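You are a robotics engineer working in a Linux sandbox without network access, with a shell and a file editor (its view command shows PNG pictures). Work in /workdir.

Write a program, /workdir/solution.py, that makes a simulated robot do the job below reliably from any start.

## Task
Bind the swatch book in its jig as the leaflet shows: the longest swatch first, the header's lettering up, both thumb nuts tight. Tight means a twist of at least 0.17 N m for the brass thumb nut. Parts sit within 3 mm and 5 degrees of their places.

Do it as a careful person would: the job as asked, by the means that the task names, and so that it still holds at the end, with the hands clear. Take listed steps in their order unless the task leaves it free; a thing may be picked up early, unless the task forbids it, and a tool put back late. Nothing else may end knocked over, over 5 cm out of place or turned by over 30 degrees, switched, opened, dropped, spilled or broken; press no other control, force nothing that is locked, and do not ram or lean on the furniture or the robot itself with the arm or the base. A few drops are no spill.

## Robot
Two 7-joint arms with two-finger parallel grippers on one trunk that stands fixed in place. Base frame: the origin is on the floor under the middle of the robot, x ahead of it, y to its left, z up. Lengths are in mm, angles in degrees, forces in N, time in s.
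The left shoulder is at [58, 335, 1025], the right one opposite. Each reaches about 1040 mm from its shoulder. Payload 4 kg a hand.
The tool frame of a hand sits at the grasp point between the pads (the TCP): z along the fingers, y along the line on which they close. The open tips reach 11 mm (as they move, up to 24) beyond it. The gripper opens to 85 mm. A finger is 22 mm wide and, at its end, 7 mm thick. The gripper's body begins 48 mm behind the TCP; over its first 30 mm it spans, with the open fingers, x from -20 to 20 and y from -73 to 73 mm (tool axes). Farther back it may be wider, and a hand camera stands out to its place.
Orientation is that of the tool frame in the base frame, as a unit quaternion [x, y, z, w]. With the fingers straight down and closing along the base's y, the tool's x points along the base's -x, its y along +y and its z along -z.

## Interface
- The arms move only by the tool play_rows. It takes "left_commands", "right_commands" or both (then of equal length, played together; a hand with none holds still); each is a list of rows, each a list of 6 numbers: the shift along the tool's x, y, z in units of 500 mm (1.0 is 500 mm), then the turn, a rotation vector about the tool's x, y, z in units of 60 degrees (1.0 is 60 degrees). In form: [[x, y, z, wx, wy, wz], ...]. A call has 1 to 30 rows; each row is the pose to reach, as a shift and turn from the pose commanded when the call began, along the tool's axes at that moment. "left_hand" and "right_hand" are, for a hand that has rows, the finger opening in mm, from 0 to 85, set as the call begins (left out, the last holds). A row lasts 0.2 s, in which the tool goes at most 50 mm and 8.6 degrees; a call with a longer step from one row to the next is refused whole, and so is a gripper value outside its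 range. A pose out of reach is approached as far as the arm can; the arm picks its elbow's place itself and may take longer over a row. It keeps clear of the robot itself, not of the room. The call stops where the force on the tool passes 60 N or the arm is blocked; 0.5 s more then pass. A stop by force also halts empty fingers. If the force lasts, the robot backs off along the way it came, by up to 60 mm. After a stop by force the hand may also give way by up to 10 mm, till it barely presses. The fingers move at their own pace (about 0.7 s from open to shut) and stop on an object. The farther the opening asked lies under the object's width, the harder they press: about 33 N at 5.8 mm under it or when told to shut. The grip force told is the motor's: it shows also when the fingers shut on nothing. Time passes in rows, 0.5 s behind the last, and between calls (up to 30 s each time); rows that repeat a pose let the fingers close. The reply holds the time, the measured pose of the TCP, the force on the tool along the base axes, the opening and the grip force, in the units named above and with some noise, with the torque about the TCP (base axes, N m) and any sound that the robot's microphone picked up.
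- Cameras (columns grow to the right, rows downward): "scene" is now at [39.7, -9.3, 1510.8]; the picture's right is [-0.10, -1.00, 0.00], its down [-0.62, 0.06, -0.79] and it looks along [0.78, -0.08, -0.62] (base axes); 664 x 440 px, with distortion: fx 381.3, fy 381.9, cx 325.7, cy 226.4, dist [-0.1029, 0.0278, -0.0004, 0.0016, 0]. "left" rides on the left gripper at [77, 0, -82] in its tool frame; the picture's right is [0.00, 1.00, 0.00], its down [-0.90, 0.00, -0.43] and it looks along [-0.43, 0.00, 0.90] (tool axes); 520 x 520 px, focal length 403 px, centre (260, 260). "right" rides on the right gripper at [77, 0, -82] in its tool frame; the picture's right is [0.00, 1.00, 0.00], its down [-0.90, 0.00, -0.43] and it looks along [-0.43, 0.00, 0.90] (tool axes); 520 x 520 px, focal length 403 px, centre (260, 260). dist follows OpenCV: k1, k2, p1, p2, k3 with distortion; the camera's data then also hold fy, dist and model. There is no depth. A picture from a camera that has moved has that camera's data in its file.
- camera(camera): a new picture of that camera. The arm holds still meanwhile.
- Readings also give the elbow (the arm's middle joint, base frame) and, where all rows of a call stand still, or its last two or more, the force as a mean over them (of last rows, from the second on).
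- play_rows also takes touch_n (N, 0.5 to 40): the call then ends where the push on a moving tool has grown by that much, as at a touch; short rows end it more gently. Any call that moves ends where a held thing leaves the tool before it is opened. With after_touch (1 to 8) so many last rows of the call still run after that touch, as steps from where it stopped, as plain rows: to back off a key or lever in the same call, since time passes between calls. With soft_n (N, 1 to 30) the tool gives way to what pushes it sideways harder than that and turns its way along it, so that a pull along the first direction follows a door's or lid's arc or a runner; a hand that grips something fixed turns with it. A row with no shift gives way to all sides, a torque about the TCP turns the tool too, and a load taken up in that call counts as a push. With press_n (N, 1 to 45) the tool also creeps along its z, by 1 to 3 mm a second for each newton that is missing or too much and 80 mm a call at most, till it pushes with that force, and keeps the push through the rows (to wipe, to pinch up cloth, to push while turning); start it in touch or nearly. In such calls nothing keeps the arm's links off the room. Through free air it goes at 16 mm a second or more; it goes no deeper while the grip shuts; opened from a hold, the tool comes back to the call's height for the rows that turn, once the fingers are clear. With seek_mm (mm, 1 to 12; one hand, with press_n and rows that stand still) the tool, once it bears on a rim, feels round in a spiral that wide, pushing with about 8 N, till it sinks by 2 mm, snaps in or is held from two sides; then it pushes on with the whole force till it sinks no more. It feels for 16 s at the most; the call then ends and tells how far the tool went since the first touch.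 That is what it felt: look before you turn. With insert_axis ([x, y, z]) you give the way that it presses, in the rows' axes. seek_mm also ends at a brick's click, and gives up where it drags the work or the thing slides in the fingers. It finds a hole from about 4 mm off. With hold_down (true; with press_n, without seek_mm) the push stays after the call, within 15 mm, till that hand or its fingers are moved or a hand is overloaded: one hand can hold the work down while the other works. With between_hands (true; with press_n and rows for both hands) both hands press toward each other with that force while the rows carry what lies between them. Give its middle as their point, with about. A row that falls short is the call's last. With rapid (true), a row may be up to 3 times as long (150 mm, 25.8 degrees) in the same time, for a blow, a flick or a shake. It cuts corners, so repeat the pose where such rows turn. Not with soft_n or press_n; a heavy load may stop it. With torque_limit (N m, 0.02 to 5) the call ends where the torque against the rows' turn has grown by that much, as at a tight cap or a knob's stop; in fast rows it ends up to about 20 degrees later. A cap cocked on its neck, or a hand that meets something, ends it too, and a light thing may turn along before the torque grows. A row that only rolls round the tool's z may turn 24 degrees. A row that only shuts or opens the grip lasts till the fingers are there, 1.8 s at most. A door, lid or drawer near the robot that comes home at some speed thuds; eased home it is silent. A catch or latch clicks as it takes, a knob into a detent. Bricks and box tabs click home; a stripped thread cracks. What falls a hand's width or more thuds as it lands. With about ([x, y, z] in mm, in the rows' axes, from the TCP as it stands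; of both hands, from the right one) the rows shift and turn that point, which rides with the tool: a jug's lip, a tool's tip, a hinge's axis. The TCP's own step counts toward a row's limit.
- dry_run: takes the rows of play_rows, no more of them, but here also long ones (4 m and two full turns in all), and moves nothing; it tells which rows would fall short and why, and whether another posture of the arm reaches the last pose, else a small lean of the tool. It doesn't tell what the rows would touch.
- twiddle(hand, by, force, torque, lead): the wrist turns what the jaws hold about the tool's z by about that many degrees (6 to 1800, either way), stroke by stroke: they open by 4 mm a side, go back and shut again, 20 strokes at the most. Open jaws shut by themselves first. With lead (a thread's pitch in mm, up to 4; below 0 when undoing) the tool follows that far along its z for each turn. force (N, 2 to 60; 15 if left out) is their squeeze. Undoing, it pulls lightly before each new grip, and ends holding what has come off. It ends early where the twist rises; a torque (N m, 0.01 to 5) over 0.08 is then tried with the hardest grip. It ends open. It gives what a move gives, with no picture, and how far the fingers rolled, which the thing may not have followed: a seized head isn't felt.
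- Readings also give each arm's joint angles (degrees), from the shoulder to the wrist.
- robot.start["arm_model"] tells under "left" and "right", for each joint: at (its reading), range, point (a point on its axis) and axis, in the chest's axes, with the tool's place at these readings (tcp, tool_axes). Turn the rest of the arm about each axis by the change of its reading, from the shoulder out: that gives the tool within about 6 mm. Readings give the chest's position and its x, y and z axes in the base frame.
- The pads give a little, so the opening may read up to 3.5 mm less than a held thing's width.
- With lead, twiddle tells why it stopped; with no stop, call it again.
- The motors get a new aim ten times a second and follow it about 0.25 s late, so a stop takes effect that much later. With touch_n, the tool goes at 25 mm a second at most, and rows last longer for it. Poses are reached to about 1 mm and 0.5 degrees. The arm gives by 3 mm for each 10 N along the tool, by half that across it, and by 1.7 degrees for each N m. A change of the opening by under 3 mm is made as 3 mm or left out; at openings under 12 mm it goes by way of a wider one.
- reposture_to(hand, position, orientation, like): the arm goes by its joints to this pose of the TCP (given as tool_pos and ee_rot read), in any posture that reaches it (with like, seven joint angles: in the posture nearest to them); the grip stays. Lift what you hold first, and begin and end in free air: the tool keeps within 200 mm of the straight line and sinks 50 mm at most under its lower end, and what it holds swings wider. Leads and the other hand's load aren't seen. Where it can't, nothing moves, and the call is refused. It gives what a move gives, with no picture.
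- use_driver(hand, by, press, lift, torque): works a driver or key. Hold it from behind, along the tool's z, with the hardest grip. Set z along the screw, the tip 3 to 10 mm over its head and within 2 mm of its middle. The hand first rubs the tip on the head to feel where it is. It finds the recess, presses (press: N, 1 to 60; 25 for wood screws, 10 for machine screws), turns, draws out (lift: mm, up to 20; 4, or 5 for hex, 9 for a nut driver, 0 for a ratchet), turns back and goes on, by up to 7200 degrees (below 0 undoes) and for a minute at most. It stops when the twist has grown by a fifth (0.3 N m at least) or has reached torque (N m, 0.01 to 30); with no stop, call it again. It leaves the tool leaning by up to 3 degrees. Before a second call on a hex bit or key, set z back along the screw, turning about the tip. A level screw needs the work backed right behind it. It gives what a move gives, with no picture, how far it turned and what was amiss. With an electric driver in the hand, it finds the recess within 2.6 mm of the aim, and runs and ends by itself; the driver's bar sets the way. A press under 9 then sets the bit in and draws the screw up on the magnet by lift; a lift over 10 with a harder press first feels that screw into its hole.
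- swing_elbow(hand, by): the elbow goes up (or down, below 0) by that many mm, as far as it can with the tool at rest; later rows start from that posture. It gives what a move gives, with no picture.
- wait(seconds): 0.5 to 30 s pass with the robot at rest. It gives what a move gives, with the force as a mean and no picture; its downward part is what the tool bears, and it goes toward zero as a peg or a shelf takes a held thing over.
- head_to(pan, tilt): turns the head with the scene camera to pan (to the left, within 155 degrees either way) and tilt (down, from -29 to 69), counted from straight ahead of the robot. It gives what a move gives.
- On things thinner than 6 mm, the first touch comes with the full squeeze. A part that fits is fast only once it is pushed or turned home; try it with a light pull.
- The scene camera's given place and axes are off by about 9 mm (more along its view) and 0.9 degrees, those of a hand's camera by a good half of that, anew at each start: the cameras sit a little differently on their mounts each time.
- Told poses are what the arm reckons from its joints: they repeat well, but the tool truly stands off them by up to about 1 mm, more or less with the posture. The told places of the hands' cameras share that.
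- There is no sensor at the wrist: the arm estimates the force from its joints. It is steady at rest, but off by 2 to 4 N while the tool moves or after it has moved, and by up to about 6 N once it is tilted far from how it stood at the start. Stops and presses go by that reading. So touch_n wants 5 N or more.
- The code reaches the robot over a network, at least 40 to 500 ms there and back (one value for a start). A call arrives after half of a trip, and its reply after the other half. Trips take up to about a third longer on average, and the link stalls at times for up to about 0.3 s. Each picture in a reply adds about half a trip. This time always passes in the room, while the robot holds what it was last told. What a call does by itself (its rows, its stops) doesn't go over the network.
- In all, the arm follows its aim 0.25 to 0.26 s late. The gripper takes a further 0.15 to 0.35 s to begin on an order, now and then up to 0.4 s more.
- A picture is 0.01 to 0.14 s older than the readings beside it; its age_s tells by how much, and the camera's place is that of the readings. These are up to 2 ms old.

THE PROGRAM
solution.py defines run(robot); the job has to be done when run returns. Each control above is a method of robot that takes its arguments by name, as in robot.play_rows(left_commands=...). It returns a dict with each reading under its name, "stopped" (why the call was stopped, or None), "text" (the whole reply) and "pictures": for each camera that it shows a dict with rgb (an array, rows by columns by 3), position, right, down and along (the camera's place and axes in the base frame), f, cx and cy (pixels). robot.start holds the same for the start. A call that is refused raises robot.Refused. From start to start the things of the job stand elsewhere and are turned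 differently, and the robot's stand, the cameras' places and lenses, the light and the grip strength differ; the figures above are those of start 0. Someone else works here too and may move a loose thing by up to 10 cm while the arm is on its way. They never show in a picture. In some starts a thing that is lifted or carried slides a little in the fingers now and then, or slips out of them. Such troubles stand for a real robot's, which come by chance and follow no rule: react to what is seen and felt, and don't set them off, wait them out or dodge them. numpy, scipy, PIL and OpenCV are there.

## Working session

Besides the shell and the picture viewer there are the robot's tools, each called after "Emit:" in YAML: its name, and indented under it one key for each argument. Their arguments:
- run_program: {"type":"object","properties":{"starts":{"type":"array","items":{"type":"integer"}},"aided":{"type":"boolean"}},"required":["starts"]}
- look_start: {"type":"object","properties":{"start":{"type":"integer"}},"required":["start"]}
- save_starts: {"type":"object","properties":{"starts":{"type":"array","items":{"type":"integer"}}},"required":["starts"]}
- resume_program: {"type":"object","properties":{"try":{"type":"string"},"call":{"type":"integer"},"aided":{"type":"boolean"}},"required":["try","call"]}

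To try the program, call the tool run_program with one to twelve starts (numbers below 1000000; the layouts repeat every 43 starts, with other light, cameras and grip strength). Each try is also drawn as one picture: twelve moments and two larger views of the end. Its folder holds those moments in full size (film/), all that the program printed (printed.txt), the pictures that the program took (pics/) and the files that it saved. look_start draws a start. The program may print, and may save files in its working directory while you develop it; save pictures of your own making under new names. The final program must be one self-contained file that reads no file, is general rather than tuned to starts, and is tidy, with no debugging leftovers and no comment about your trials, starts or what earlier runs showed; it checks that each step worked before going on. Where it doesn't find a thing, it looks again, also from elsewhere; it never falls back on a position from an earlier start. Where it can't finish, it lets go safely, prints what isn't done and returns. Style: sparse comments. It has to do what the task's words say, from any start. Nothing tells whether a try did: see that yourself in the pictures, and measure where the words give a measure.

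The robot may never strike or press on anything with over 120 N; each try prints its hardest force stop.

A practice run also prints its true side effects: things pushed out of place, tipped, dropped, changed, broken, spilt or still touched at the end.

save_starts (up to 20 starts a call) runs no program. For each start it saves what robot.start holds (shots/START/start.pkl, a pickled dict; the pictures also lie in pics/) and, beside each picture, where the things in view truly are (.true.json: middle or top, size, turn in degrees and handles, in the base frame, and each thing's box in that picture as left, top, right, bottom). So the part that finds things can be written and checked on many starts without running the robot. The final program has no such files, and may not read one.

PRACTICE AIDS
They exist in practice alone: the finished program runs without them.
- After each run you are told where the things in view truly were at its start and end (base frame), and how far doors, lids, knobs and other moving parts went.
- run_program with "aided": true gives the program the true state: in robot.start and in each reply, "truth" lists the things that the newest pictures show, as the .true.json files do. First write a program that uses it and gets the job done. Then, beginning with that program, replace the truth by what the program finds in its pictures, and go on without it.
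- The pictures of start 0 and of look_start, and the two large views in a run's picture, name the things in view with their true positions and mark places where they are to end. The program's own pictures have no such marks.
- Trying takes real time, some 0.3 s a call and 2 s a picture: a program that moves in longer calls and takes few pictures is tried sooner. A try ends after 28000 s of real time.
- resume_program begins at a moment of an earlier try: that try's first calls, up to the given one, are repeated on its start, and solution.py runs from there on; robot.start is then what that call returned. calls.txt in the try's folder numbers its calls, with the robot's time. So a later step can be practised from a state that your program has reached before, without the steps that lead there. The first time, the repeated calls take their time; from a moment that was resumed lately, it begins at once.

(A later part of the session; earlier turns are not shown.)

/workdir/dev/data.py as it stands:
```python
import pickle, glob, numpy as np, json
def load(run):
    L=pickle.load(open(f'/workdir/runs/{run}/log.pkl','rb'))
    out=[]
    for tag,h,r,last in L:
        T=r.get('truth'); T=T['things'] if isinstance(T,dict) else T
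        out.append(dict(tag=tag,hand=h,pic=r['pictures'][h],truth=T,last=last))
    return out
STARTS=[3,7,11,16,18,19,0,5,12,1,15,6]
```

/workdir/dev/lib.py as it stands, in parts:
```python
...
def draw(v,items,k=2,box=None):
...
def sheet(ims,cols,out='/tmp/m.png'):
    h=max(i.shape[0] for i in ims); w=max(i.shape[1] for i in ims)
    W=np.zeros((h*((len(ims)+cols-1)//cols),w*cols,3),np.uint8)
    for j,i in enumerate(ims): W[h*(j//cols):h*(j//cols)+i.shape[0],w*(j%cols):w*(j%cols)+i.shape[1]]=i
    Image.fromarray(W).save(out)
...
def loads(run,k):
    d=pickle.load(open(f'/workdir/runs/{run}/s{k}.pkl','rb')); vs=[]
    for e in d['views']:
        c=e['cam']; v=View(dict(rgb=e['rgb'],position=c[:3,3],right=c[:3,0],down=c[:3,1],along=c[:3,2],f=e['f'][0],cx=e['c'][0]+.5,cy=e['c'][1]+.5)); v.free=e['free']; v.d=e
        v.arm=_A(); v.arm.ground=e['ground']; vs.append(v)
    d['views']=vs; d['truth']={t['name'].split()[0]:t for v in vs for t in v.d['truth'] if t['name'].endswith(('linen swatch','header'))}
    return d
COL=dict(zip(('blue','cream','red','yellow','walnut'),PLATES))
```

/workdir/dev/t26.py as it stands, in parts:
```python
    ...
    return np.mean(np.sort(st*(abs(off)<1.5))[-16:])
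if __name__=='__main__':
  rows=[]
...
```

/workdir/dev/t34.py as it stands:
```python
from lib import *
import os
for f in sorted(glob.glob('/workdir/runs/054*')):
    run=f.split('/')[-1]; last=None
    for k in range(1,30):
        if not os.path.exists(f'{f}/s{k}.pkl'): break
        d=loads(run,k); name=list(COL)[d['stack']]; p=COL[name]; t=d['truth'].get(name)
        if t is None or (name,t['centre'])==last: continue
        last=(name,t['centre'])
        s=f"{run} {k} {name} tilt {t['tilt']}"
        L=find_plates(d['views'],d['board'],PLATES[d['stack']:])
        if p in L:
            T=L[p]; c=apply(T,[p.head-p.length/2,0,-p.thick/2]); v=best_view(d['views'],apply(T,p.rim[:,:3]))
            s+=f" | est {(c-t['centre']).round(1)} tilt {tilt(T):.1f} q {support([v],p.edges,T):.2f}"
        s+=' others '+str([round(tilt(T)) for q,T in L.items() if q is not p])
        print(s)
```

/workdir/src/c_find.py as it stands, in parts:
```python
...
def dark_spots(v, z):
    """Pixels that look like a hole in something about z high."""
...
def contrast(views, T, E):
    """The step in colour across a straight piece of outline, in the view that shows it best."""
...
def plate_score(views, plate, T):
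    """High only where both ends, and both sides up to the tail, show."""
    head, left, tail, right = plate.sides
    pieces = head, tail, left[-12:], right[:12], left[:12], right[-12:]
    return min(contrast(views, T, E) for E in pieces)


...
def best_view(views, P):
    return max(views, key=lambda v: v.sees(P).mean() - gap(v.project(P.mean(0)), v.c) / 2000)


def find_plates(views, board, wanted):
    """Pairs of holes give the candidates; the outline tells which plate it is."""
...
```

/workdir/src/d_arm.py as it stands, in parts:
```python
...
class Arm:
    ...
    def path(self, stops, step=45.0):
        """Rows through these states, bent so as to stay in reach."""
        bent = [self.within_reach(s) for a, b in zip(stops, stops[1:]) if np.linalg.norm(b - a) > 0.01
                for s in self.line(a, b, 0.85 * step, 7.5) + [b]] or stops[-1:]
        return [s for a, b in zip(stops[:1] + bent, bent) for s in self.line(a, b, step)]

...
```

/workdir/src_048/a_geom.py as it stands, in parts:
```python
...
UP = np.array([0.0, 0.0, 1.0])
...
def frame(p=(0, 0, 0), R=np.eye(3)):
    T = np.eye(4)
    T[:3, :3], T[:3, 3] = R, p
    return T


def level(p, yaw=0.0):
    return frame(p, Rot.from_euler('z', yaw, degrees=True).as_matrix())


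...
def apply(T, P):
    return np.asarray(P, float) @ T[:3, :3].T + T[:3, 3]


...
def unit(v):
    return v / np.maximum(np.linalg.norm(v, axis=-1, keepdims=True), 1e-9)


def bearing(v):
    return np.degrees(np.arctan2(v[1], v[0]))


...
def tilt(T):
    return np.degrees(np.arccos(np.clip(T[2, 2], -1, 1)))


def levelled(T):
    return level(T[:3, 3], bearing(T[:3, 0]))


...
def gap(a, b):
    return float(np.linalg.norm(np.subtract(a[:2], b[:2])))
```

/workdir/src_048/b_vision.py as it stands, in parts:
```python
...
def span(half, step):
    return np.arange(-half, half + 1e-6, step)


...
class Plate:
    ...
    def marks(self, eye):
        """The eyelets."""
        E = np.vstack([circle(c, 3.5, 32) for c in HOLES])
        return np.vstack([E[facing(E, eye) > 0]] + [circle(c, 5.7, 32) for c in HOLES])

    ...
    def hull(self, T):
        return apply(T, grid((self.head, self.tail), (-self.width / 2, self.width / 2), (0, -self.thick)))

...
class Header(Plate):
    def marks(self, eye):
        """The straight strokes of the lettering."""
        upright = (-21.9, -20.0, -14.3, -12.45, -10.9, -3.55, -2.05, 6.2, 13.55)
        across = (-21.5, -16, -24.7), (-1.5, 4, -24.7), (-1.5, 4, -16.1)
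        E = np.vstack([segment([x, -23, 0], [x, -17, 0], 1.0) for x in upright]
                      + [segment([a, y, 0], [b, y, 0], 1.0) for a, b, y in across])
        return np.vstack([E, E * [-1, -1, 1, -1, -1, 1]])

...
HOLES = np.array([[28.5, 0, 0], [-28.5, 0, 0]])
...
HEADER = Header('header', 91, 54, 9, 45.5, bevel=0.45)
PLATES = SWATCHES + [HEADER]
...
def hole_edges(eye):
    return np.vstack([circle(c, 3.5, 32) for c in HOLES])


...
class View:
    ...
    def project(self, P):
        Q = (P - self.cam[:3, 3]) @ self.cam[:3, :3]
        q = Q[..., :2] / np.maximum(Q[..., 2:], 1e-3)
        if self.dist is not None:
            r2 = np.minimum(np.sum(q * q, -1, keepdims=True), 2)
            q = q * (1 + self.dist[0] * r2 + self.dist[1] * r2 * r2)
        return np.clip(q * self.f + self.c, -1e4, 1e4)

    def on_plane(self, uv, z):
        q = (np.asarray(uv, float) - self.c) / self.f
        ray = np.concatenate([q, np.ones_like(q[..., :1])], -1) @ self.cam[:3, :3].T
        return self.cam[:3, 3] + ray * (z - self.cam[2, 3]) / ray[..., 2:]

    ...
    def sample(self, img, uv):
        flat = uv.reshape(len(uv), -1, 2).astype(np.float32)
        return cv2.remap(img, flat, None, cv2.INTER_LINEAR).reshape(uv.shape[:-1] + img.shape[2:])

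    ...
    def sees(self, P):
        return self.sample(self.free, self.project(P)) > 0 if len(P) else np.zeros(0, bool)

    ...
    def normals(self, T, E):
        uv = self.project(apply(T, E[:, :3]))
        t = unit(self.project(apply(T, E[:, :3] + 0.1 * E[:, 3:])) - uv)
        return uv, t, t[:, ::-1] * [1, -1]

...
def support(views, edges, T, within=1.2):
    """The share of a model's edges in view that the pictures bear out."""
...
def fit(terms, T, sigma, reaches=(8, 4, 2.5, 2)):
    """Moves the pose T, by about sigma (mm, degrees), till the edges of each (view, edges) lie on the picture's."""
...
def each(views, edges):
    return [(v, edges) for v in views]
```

View /workdir/runs/055_start863/film.png

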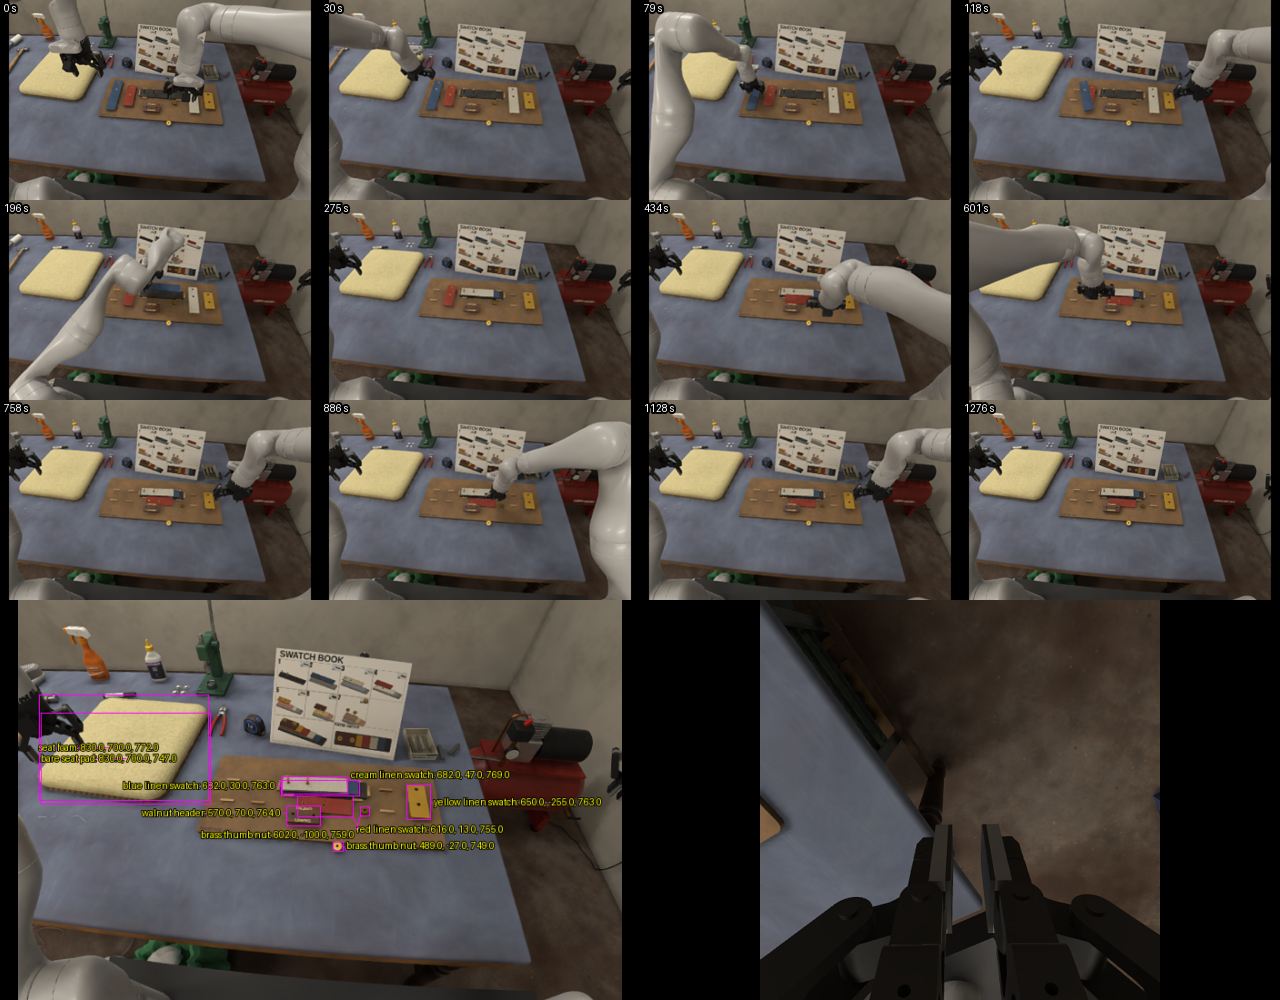

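```bash
cd /workdir/dev && cat t31.py; cat fake.py; sed -i 's#/workdir/runs/054\*#/workdir/runs/055*#' t34.py && sed -i 's/if t is None or (name,t\[.centre.\])==last: continue/if t is None or last and last[0]==name and np.linalg.norm(np.subtract(last[1],t["centre"]))<4: continue/' t34.py && time python t34.py
```

```text
from fake import *
import time,os
class Done(Exception): pass
for run,k in (('860',1),('861',1),('862',3),('863',3),('864',2),('865',3),('868',1),('869',2),('870',2),('871',4),('866',3),('865',1)):
    d=loads('054_start'+run,k); name=list(COL)[d['stack']]; p=COL[name]
    job=Job(FakeRobot()); job.board,job.book,job.risers,job.nuts=d['board'],d['book'],d['risers'],d['nuts']; job.stack=PLATES[:d['stack']]
    job.last_seen=dict(fake(*job.board[:2,3]).loose); job.loose=find_plates(d['views'],job.board,PLATES[d['stack']:]); job.last_seen.update(job.loose)
    for a in job.arms: a.floor=852
    def ff(plans,poses):
        plans.sort(key=lambda p:p[0])
        for c,arm,a,b in plans[:1]:
            B=inv(job.book); print(run,name,len(plans),f'{c:.2f}',arm.side,apply(B,apply(a,[0,0,24])).round(0),(B[:3,:3]@(b-a)[:3,3]).round(0),angles(a[:3,:3],0).round(0),f'{time.time()-t0:.1f}s',[p.length for p in job.loose])
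        raise Done
    job.first_feasible=ff; t0=time.time()
    try: job.drag_plate(p)
    except Done: pass
from lib import *
class FakeRobot:
    Refused=ValueError
    start=pickle.load(open('/workdir/shots/1/start.pkl','rb'))
def fake(xb,yb):
    job=Job(FakeRobot()); job.board=level([xb,yb,752],90); job.book=level([xb+30,yb+77.5,760],90)
    for p,dy in zip(SWATCHES,(275,-185,185,-275)): job.loose[p]=level([xb+p.length/2-45.5,yb+dy,766],0)
    job.loose[HEADER]=level([xb-80,yb+50,769],90)
    job.risers=[b for p,T in job.loose.items() for b in p.risers(T)]
    for a in job.arms: a.floor=852
    return job
def bend(arm,T):
    w=apply(T,-WRIST*UP)-arm.shoulder; d=min(np.linalg.norm(w),733)
    e=np.arccos((314**2+d*d-420**2)/(2*314*d))-np.arcsin(w[2]/d)
    u=-np.sin(e)*unit(w*[1,1,0])-np.cos(e)*UP
    return np.degrees(np.arcsin(T[:3,2]@u))
055_start860 1 blue tilt 2 | est [-0.1 -0.1  0.1] tilt 0.0 q 0.99 others [0, 0, 0]
055_start860 4 blue tilt 2 | est [-0.4 -0.   0.1] tilt 0.0 q 1.00 others [0, 0, 0]
055_start860 5 cream tilt 0 | est [ 0.2 -0.9 -0.1] tilt 0.0 q 0.96 others [0, 0, 0]
055_start860 6 cream tilt 9 | est [ 0.2 -0.8 -0.3] tilt 8.7 q 1.00 others [0, 0, 0]
055_start860 7 red tilt 0 | est [ 0.  -0.  -0.3] tilt 0.0 q 1.00 others [0, 0]
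055_start860 8 yellow tilt 12 | est [-0.1 -0.8 -0.8] tilt 12.5 q 1.00 others [0]
055_start860 9 walnut tilt 0 | est [ 0.4  0.5 -0.2] tilt 8.8 q 0.91 others []
055_start860 10 walnut tilt 37 | est [ 2.   0.2 -0.4] tilt 34.8 q 0.90 others []
055_start860 11 walnut tilt 15 | est [ 1.9 -0.9  0.1] tilt 11.3 q 0.84 others []
055_start860 12 walnut tilt 9 | est [ 1.2 -0.4 -0.8] tilt 16.2 q 0.88 others []
055_start860 13 walnut tilt 9 | est [ 0.2 -0.6 -1.1] tilt 21.0 q 0.90 others []
055_start860 16 walnut tilt 5 | est [-0.8  0.6 -1.6] tilt 6.4 q 0.98 others []
055_start861 1 blue tilt 0 | est [-0.5  0.4  0. ] tilt 0.0 q 1.00 others [0, 0, 0]
055_start861 2 cream tilt 0 | est [-0.3  0.1 -0.1] tilt 0.0 q 0.93 others [0, 0, 0]
055_start861 3 red tilt 16 | est [-0.  -0.5 -0.7] tilt 17.1 q 1.00 others [0, 0]
055_start861 4 yellow tilt 43 others [0]
055_start861 5 yellow tilt 34 | est [-0.5 -0.3 -1.3] tilt 35.5 q 1.00 others [0]
055_start861 7 yellow tilt 30 | est [-0.5  0.3 -0.5] tilt 31.4 q 0.99 others [0]
055_start861 10 yellow tilt 15 | est [-2.   0.1  2.4] tilt 0.0 q 0.83 others [0]
055_start861 14 yellow tilt 9 | est [-0.6  0.3 -0.6] tilt 10.9 q 1.00 others [0]
055_start861 15 yellow tilt 0 | est [-1.  -0.2 -0.6] tilt 0.0 q 1.00 others [0]
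055_start861 16 walnut tilt 11 | est [-3.8  3.   9. ] tilt 5.4 q 0.61 others []
055_start861 18 walnut tilt 6 | est [-0.6  0.7 -3. ] tilt 8.0 q 0.48 others []
055_start862 1 blue tilt 0 | est [ 0.3 -0.9  0.4] tilt 0.0 q 1.00 others [0, 0, 0]
055_start862 2 cream tilt 16 | est [ -3.4  -7.1 -12.9] tilt 0.0 q 0.34 others [0, 0, 0]
055_start862 6 red tilt 34 | est [-1.3  0.6 -0.4] tilt 34.6 q 0.98 others [0, 0]
055_start862 8 red tilt 27 | est [-1.9  1.  -0.5] tilt 28.0 q 1.00 others [0, 0]
055_start862 9 red tilt 24 | est [-1.5  0.9 -0.1] tilt 25.1 q 1.00 others [0, 0]
055_start862 10 yellow tilt 10 | est [-0.9  0.1 -0.1] tilt 12.3 q 1.00 others [0]
055_start862 11 walnut tilt 0 | est [-5.1  1.8  6.9] tilt 0.0 q 0.76 others []
055_start863 1 blue tilt 0 | est [-0.6  0.2  0.2] tilt 0.0 q 1.00 others [0, 0, 0]
055_start863 3 cream tilt 0 | est [-0.6  0.7 -0.8] tilt 0.0 q 0.98 others [0, 0, 0]
055_start863 4 red tilt 24 | est [-0.4 -0.3 -0.7] tilt 24.0 q 1.00 others [0, 0]
055_start863 7 red tilt 9 | est [-1.  -0.  -2.1] tilt 0.0 q 0.89 others [0, 0]
055_start863 11 red tilt 0 | est [-0.2  0.1 -1. ] tilt 0.0 q 0.95 others [0, 0]
055_start863 12 red tilt 0 | est [-1.  -0.1 -1.1] tilt 0.0 q 0.95 others [0, 0]
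055_start864 1 blue tilt 0 | est [-2.   0.3 -0.3] tilt 0.0 q 1.00 others [0, 0, 0]
055_start864 2 cream tilt 18 | est [-1.1  0.3 -0.8] tilt 18.0 q 0.94 others [0, 0, 0]
055_start864 6 cream tilt 18 | est [-1.3  0.9 -1.5] tilt 17.5 q 0.93 others [0, 0, 0]
055_start865 1 blue tilt 13 | est [0.6 1.  0.3] tilt 14.7 q 1.00 others [0, 0, 0, 0]
055_start865 2 cream tilt 25 | est [-1.   0.4 -0.5] tilt 26.2 q 1.00 others [0, 0, 0]
055_start865 4 cream tilt 19 | est [0.3 0.1 1.2] tilt 19.9 q 1.00 others [0, 0, 0]
055_start865 5 red tilt 2 | est [-1.1  0.9 -1.5] tilt 0.0 q 0.99 others [0, 0]
055_start865 6 yellow tilt 0 | est [ 0.3 -0.3  0. ] tilt 0.0 q 0.87 others [0]
055_start865 7 walnut tilt 37 | est [-0.2  1.1  0.4] tilt 37.1 q 0.87 others []
055_start865 8 walnut tilt 0 | est [ 0.2  0.9 -1.8] tilt 1.1 q 0.98 others []
055_start865 9 walnut tilt 0 | est [-0.1  0.1 -1.6] tilt 2.1 q 1.00 others []
real	1m39.116s
user	1m35.027s
sys	0m2.028s
```

```bash
cd /workdir/dev && cat > t35.py <<'EOF'
from lib import *
ims=[]
for run,k in (('862',2),('861',16),('861',18),('860',9),('860',13),('862',11),('861',10),('863',7),('861',4)):
    d=loads('055_start'+run,k); name=list(COL)[d['stack']]; p=COL[name]; t=d['truth'].get(name)
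    L=find_plates(d['views'],d['board'],PLATES[d['stack']:])
    c=np.array(t['centre'],float)
    v=best_view(d['views'],apply(L[p],p.rim[:,:3]) if p in L else c[None])
    print(run,k,t, [round(w.sees(apply(L[p],p.rim[:,:3])).mean(),2) for w in d['views']] if p in L else None)
    ims.append(draw(v,[(L[p],p.edges,(0,255,0))] if p in L else [],2,(v.project(c),125)))
sheet(ims,3)
EOF
python t35.py
```

```text
862 2 {'name': 'cream linen swatch', 'centre': [641.0, -162.0, 782.0], 'size': [190.0, 54.0, 6.0], 'yaw': -112.0, 'tilt': 16, 'foot_top_z': [752.0, 811.0]} [np.float64(0.0), np.float64(0.0), np.float64(0.72), np.float64(0.35), np.float64(1.0), np.float64(0.55), np.float64(0.23), np.float64(0.15)]
861 16 {'name': 'walnut header', 'centre': [607.0, -50.0, 761.0], 'size': [91.0, 54.0, 9.0], 'yaw': -90.0, 'tilt': 11, 'foot_top_z': [752.0, 771.0]} [np.float64(0.0), np.float64(0.0), np.float64(1.0), np.float64(1.0), np.float64(1.0), np.float64(0.74), np.float64(0.0), np.float64(0.0)]
861 18 {'name': 'walnut header', 'centre': [596.0, -87.0, 762.0], 'size': [91.0, 54.0, 9.0], 'yaw': -100.0, 'tilt': 6, 'foot_top_z': [752.0, 772.0]} [np.float64(0.0), np.float64(0.0), np.float64(0.89), np.float64(1.0), np.float64(0.95), np.float64(1.0), np.float64(0.0), np.float64(0.0)]
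860 9 {'name': 'walnut header', 'centre': [667.0, 22.0, 764.0], 'size': [91.0, 54.0, 9.0], 'yaw': -90.0, 'tilt': 0, 'foot_top_z': [760.0, 769.0]} [np.float64(0.12), np.float64(0.07), np.float64(1.0), np.float64(1.0), np.float64(0.48), np.float64(0.76), np.float64(0.0), np.float64(0.0)]
860 13 {'name': 'walnut header', 'centre': [715.0, 96.0, 761.0], 'size': [91.0, 54.0, 9.0], 'yaw': -137.0, 'tilt': 9, 'foot_top_z': [752.0, 769.0]} [np.float64(0.74), np.float64(0.69), np.float64(1.0), np.float64(0.96), np.float64(0.17), np.float64(0.13), np.float64(0.0), np.float64(0.0)]
862 11 {'name': 'walnut header', 'centre': [681.0, -54.0, 788.0], 'size': [91.0, 54.0, 9.0], 'yaw': -90.0, 'tilt': 0, 'foot_top_z': [784.0, 793.0]} [np.float64(0.22), np.float64(0.0), np.float64(1.0), np.float64(0.0), np.float64(0.45), np.float64(0.0), np.float64(0.0), np.float64(0.0)]
861 10 {'name': 'yellow linen swatch', 'centre': [628.0, -58.0, 762.0], 'size': [120.0, 54.0, 6.0], 'yaw': -88.0, 'tilt': 15, 'foot_top_z': [752.0, 772.0]} [np.float64(0.0), np.float64(0.0), np.float64(1.0), np.float64(1.0), np.float64(1.0), np.float64(0.47), np.float64(0.0), np.float64(0.0)]
863 7 {'name': 'red linen swatch', 'centre': [626.0, 32.0, 759.0], 'size': [155.0, 54.0, 6.0], 'yaw': -88.0, 'tilt': 9, 'foot_top_z': [752.0, 767.0]} [np.float64(0.0), np.float64(0.0), np.float64(1.0), np.float64(0.84), np.float64(1.0), np.float64(1.0), np.float64(0.0), np.float64(0.0)]
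861 4 {'name': 'yellow linen swatch', 'centre': [643.0, -54.0, 773.0], 'size': [120.0, 54.0, 6.0], 'yaw': -90.0, 'tilt': 43, 'foot_top_z': [752.0, 793.0]} None
```

View /tmp/m.png

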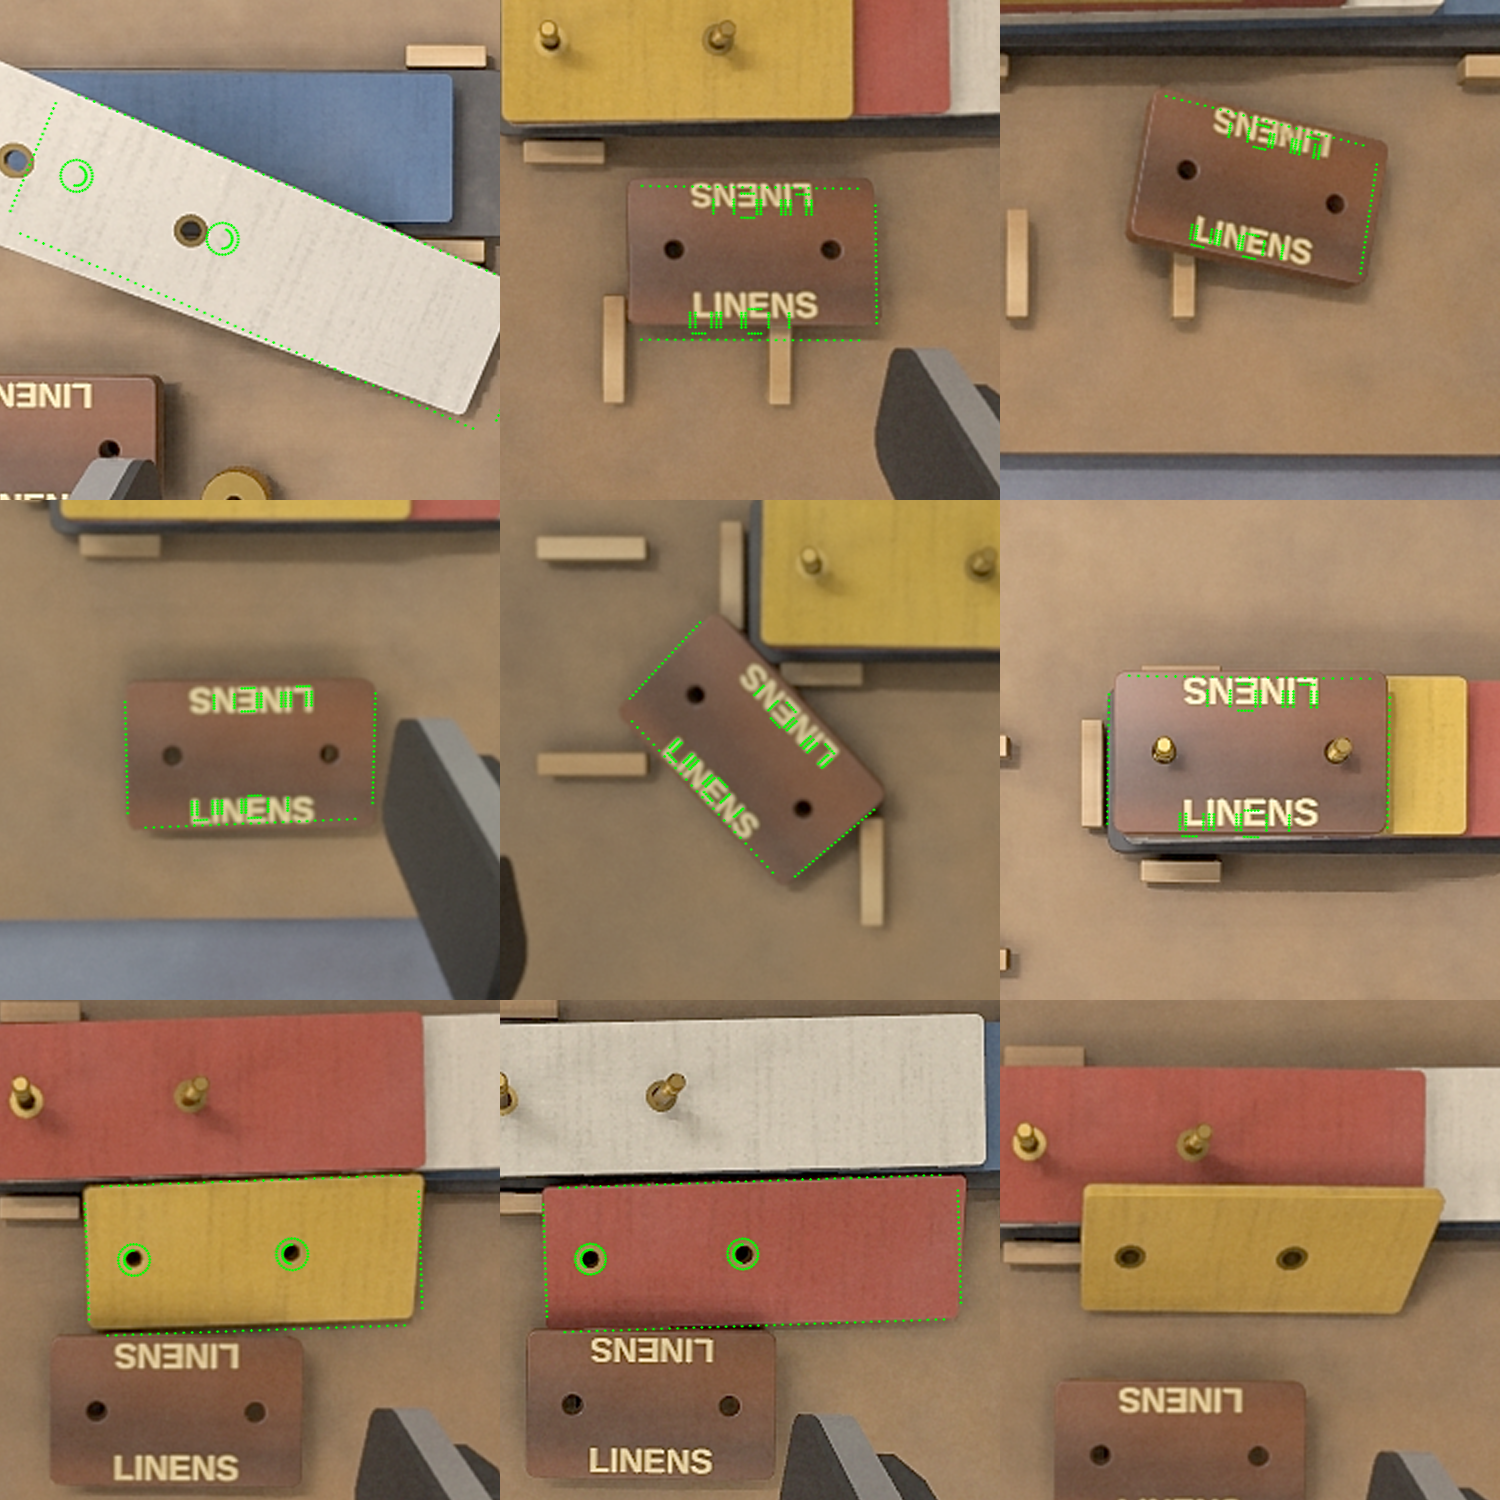

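```bash
cd /workdir/dev && cat > t36.py <<'EOF'
from lib import *
import os,time,lib
def match(self, T, E, shifts, blur=1.0):
    if not len(E): return np.zeros(len(shifts))
    n = 1.5 * blur * self.normals(T, E)[2]
    log = cv2.GaussianBlur(self.log, (0, 0), blur)
    uv = self.project(apply(T, E[:, :3]) + shifts.reshape(len(shifts), -1, 3))
    step = np.linalg.norm(self.sample(log, uv + n) - self.sample(log, uv - n), axis=2)
    return np.sum(step / (step + 0.3) * self.sample(self.free, uv), 1)
View.match=match
def leanings(eye, T):
    """Poses of a plate whose holes are seen from the eye where they are in this one."""
    a, b = unit(apply(T, HOLES) - eye)
    for ratio in 1 + span(0.1, 0.005):
        ends = eye + np.array([a, ratio * b]) * 57 / np.linalg.norm(a - ratio * b)
        x = unit(ends[0] - ends[1])
        for roll in span(50, 5):
            yield frame(ends.mean(0), Rot.from_euler('ZYX', [bearing(x), -np.degrees(np.arcsin(x[2])), roll], degrees=True).as_matrix())
def lean_plate(views, eye, plate, T):
    poses = list(leanings(eye, T))
    E = np.vstack([plate.rim, plate.marks(100*UP)])
    shifts = np.array([apply(now, E[:, :3]) for now in poses]) - apply(T, E[:, :3])
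    score = sum(v.match(T, E, shifts, 1.5) for v in views)
    return [poses[k] for k in np.argsort(-score)[:4]]
def refit3(views, v0, plate, T):
    views=[v for v in views if v.sees(apply(T, plate.rim[:, :3])).mean() > 0.3]
    def quality(T): return support(views, plate.edges, T, 2.0)
    tries=[fit(each(views, plate.edges), P, [2,2,4,3,3,1], (3,2,1.5)) for P in lean_plate(views, v0.cam[:3,3], plate, T)]
    free=max(tries,key=quality)
    flat=fit(each(views, plate.edges), levelled(free), [2,2,3,.02,.02,1], (3,2,1.5))
    return free, flat, quality(free), quality(flat)
def find3(views, board, wanted):
    z = board[2, 3] + 12
    found = {}
    for v in views:
        for pair in itertools.combinations(dark_spots(v, z), 2):
            a, b = v.on_plane(pair, z)
            top = v.cam[2, 3] - (v.cam[2, 3] - z) * 57 / max(gap(a, b), 1)
            if not z - 32 < top < z + 60:
                continue
            a, b = v.on_plane(pair, top)
            T = fit([(v, hole_edges)], level((a + b) / 2, bearing(a - b)), [2, 2, 3, 0.1, 0.1, 2], (3, 2))
            for start in (T, T @ level((0, 0, 0), 180)):
                if min(contrast([v], start, E) for E in (HEADER.sides[1], HEADER.sides[3])) < 0.04:
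                    break
                now = fit([(v, lambda eye: np.vstack([HEADER.sides[i] for i in (0, 1, 3)] + [hole_edges(eye)]))],
                          start, [2, 2, 5, 0.1, 1, 2], (4, 3, 2))
                for plate in wanted:
                    pose = fit([(v, plate.rough)], now, [1, 1, 3, 2, 4, 1], (5, 3, 2))
                    quality = support([v], plate.rough, pose)
                    score = min(plate_score(views, plate, pose), 0.3) * quality
                    if quality > 0.55 and score > max(0.035, found.get(plate, (0,))[0]):
                        found[plate] = score, v, start
    return found
def cases():
    for f in sorted(glob.glob('/workdir/runs/05[45]*')):
        run=f.split('/')[-1]; last=None
        for k in range(1,30):
            if not os.path.exists(f'{f}/s{k}.pkl'): break
            d=loads(run,k); name=list(COL)[d['stack']]; p=COL[name]; t=d['truth'].get(name)
            if t is None or last and last[0]==name and np.linalg.norm(np.subtract(last[1],t["centre"]))<4: continue
            last=(name,t['centre'])
            yield run,k,d,name,p,t
if __name__=='__main__':
  for run,k,d,name,p,t in cases():
    s=f"{run[:3]}/{run[-3:]} {k} {name} tilt {t['tilt']}"
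    L=find3(d['views'],d['board'],[p])
    if p in L:
        t0=time.time(); free,flat,q1,q0=refit3(d['views'],L[p][1],p,L[p][2])
        c=apply(free,[p.head-p.length/2,0,-p.thick/2])
        s+=f" | est {(c-t['centre']).round(1)} tilt {tilt(free):.1f} q {q1:.2f} flat {q0:.2f} top {p.hull(free)[:,2].max()-t['foot_top_z'][1]:.1f} {time.time()-t0:.1f}s"+(' <<<' if abs(tilt(free)-t['tilt'])>3 else '')
    print(s)
EOF
time python t36.py
```

```text
054/860 1 blue tilt 2 | est [ 0.1 -0.   0.1] tilt 1.2 q 0.99 flat 0.99 top -0.4 0.3s
054/861 1 blue tilt 0 | est [-0.3  0.5  1.2] tilt 4.8 q 0.95 flat 0.94 top 4.4 0.3s <<<
054/862 1 blue tilt 7 | est [0.2 0.2 1.5] tilt 5.9 q 0.91 flat 0.68 top 2.1 0.3s
054/862 2 cream tilt 16 | est [-1.9 -0.2  0.3] tilt 16.0 q 0.97 flat 0.54 top -0.0 0.2s
054/862 3 red tilt 28 | est [-1.9  0.   1.9] tilt 29.1 q 0.82 flat 0.82 top 4.9 0.3s
054/863 1 blue tilt 0 | est [-0.   0.1  0.2] tilt 2.0 q 1.00 flat 1.00 top 1.1 0.2s
054/863 2 cream tilt 0 | est [-0.9  0.4  4.5] tilt 22.1 q 0.90 flat 0.92 top 17.8 0.2s <<<
054/863 3 red tilt 24 | est [-0.7  0.1  0. ] tilt 24.6 q 0.96 flat 0.85 top 0.3 0.3s
054/864 1 blue tilt 0 | est [-1.8  0.8  0.1] tilt 1.4 q 1.00 flat 1.00 top 1.3 0.3s
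054/864 2 cream tilt 17 | est [-1.6 -0.1 -2.2] tilt 13.0 q 0.94 flat 0.84 top -4.4 0.3s <<<
054/865 1 blue tilt 13 | est [ 0.4  0.2 -0.6] tilt 6.6 q 0.96 flat 0.87 top -2.6 0.2s <<<
054/865 3 cream tilt 22 | est [-0.   0.6 -0.9] tilt 23.4 q 0.91 flat 0.76 top -0.5 0.2s
054/866 1 blue tilt 1 | est [1.  0.2 0.5] tilt 1.5 q 1.00 flat 1.00 top 0.5 0.2s
054/866 3 cream tilt 18 | est [0.7 0.2 1.2] tilt 19.0 q 0.89 flat 0.76 top 2.0 0.3s
054/867 1 blue tilt 13 | est [-0.3  0.5  0.4] tilt 13.2 q 0.97 flat 0.73 top -0.5 0.3s
054/867 2 cream tilt 18 | est [-0.1  0.3  0.2] tilt 17.8 q 0.94 flat 0.78 top -0.5 0.2s
054/868 1 blue tilt 6 | est [ 0.3 -0.   0.2] tilt 5.2 q 0.98 flat 0.97 top 0.6 0.3s
054/869 1 blue tilt 6 | est [-1.3 -0.1  0.9] tilt 8.0 q 0.98 flat 0.85 top 2.0 0.3s
054/869 2 cream tilt 9 | est [-1.3  0.4  0.7] tilt 11.7 q 0.98 flat 0.90 top 1.1 0.3s
054/870 1 blue tilt 7 | est [-0.2 -1.6 -0.2] tilt 7.1 q 1.00 flat 0.80 top 0.2 0.3s
054/870 2 cream tilt 0 | est [-0.4 -0.9  0.3] tilt 1.5 q 0.92 flat 0.91 top 1.1 0.2s
054/871 1 blue tilt 0 | est [-0.3  0.4  0.3] tilt 0.2 q 0.98 flat 0.96 top 0.6 0.2s
054/871 2 cream tilt 4 | est [0.1 0.8 0.6] tilt 4.1 q 1.00 flat 0.73 top 1.6 0.3s
054/871 3 red tilt 15 | est [-0.8  0.7  1.1] tilt 16.9 q 0.96 flat 0.72 top 2.1 0.2s
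054/871 4 yellow tilt 32 | est [-0.5 -0.2  0.9] tilt 33.9 q 0.97 flat 0.77 top 1.6 0.2s
055/860 1 blue tilt 2 | est [-0.2 -0.   0.1] tilt 2.2 q 1.00 flat 1.00 top -0.6 0.4s
055/860 4 blue tilt 2 | est [-0.4  0.2  0.4] tilt 0.4 q 0.99 flat 0.99 top -1.3 0.4s
055/860 5 cream tilt 0 | est [ 0.2 -0.8 -0.3] tilt 0.9 q 0.96 flat 0.96 top 0.2 0.3s
055/860 6 cream tilt 9 | est [ 0.2 -0.7 -0.9] tilt 7.3 q 0.96 flat 0.71 top -1.8 0.3s
055/860 7 red tilt 0 | est [ 0.1  0.1 -0. ] tilt 1.2 q 0.99 flat 0.99 top 1.0 0.3s
055/860 8 yellow tilt 12 | est [ 0.  -0.6 -0.8] tilt 12.0 q 0.93 flat 0.71 top -0.3 0.3s
055/860 9 walnut tilt 0 | est [-0.4  0.2  0.6] tilt 0.3 q 0.94 flat 0.94 top 0.4 0.3s
055/860 10 walnut tilt 37 | est [ 0.3  0.3 -0. ] tilt 37.7 q 0.91 flat 0.60 top 0.3 0.3s
055/860 11 walnut tilt 15 | est [-0.4 -0.   0.6] tilt 15.1 q 0.92 flat 0.78 top 0.1 0.3s
055/860 12 walnut tilt 9 | est [ 0.  -0.   0.2] tilt 9.2 q 0.92 flat 0.81 top 0.1 0.2s
055/860 13 walnut tilt 9 | est [-0.  -0.5 -1.3] tilt 4.5 q 0.93 flat 0.86 top -2.7 0.3s <<<
055/860 16 walnut tilt 5 | est [-0.3  0.1  0.3] tilt 5.6 q 0.89 flat 0.82 top 1.8 0.3s
055/861 1 blue tilt 0 | est [-0.4  0.3  0.3] tilt 0.2 q 1.00 flat 1.00 top 0.7 0.3s
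055/861 2 cream tilt 0 | est [-1.5  0.1  1.8] tilt 20.2 q 0.72 flat 0.90 top 12.5 0.2s <<<
055/861 3 red tilt 16 | est [ 0.1 -0.4 -1.1] tilt 16.7 q 0.95 flat 0.69 top -0.2 0.2s
055/861 4 yellow tilt 43
055/861 5 yellow tilt 34 | est [-0.7 -0.2  0.1] tilt 36.1 q 0.98 flat 0.71 top 0.6 0.3s
055/861 7 yellow tilt 30 | est [-0.6  0.1  0.2] tilt 31.5 q 0.91 flat 0.72 top 1.1 0.2s
055/861 10 yellow tilt 15 | est [-0.8  0.2  0.5] tilt 17.4 q 0.88 flat 0.77 top 1.9 0.5s
055/861 14 yellow tilt 9 | est [-0.9  0.5  0.6] tilt 6.2 q 0.96 flat 0.89 top -1.1 0.3s
055/861 15 yellow tilt 0 | est [-0.6 -0.2  0.5] tilt 0.7 q 0.90 flat 0.89 top 1.3 0.5s
055/861 16 walnut tilt 11 | est [-0.2  0.4  0.4] tilt 11.5 q 0.96 flat 0.80 top 1.0 0.3s
055/861 18 walnut tilt 6 | est [-0.6 -0.6  0.8] tilt 6.2 q 0.94 flat 0.89 top 0.5 0.3s
055/862 1 blue tilt 0 | est [-0.3 -0.4  2.1] tilt 0.9 q 0.92 flat 0.92 top 2.9 0.4s
055/862 2 cream tilt 16 | est [-1.1  0.2 -0.8] tilt 16.8 q 0.97 flat 0.55 top 1.3 0.3s
055/862 6 red tilt 34 | est [-2.   0.7  0.1] tilt 25.9 q 0.84 flat 0.74 top -2.2 0.3s <<<
055/862 8 red tilt 27 | est [-2.5  0.9 -0.8] tilt 28.7 q 0.83 flat 0.78 top -0.7 0.2s
055/862 9 red tilt 24 | est [-1.5  0.7  0.1] tilt 25.0 q 0.90 flat 0.77 top -0.1 0.3s
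055/862 10 yellow tilt 10 | est [-0.8  0.4  1.1] tilt 11.8 q 0.97 flat 0.84 top 2.0 0.3s
055/862 11 walnut tilt 0 | est [-3.7 -1.4 10.4] tilt 11.2 q 0.76 flat 0.68 top 20.0 0.1s <<<
055/863 1 blue tilt 0 | est [-0.4  0.2  0.3] tilt 0.4 q 1.00 flat 1.00 top 1.0 0.3s
055/863 3 cream tilt 0 | est [-2.6  0.9 -0.6] tilt 10.7 q 0.67 flat 0.94 top 7.5 0.2s <<<
055/863 4 red tilt 24 | est [-0.2 -0.2 -0.4] tilt 23.5 q 0.95 flat 0.82 top 0.4 0.2s
055/863 7 red tilt 9 | est [-0.7  0.2  0.1] tilt 10.3 q 0.88 flat 0.83 top -0.2 0.2s
055/863 11 red tilt 0 | est [ 0.4  0.  -0.1] tilt 3.0 q 0.91 flat 0.92 top 1.4 0.3s
055/863 12 red tilt 0 | est [-0.7 -0.1 -0. ] tilt 0.2 q 0.93 flat 0.93 top 0.2 0.3s
055/864 1 blue tilt 0 | est [-2.1  0.7 -1.2] tilt 0.3 q 1.00 flat 1.00 top -0.6 0.3s
055/864 2 cream tilt 18 | est [ 0.2  0.5 -0.6] tilt 16.7 q 0.92 flat 0.82 top -1.0 0.3s
055/864 6 cream tilt 18 | est [ 0.2  0.4 -0.9] tilt 16.4 q 0.93 flat 0.85 top -1.4 0.3s
055/865 1 blue tilt 13 | est [ 0.   1.1 -0.6] tilt 13.8 q 0.93 flat 0.84 top 0.6 0.3s
055/865 2 cream tilt 25 | est [-0.7  0.7  1. ] tilt 26.8 q 0.84 flat 0.80 top -0.1 0.3s
055/865 4 cream tilt 19 | est [-1.  -0.  -1.4] tilt 20.4 q 0.84 flat 0.69 top -0.7 0.2s
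055/865 5 red tilt 2 | est [-1.3  0.5 -0. ] tilt 1.9 q 0.94 flat 0.94 top 0.6 0.3s
055/865 6 yellow tilt 0 | est [ 0.4 -0.   0. ] tilt 1.5 q 0.90 flat 0.91 top 1.4 0.3s
055/865 7 walnut tilt 37 | est [-0.4  0.4 -0.3] tilt 36.4 q 0.93 flat 0.52 top 0.7 0.3s
055/865 8 walnut tilt 0 | est [0.7 1.1 0.5] tilt 1.6 q 0.92 flat 0.93 top 1.3 0.2s
055/865 9 walnut tilt 0 | est [0.8 0.7 2.2] tilt 2.5 q 0.95 flat 0.97 top 4.0 0.3s
real	1m53.114s
user	1m51.095s
sys	0m5.101s
```

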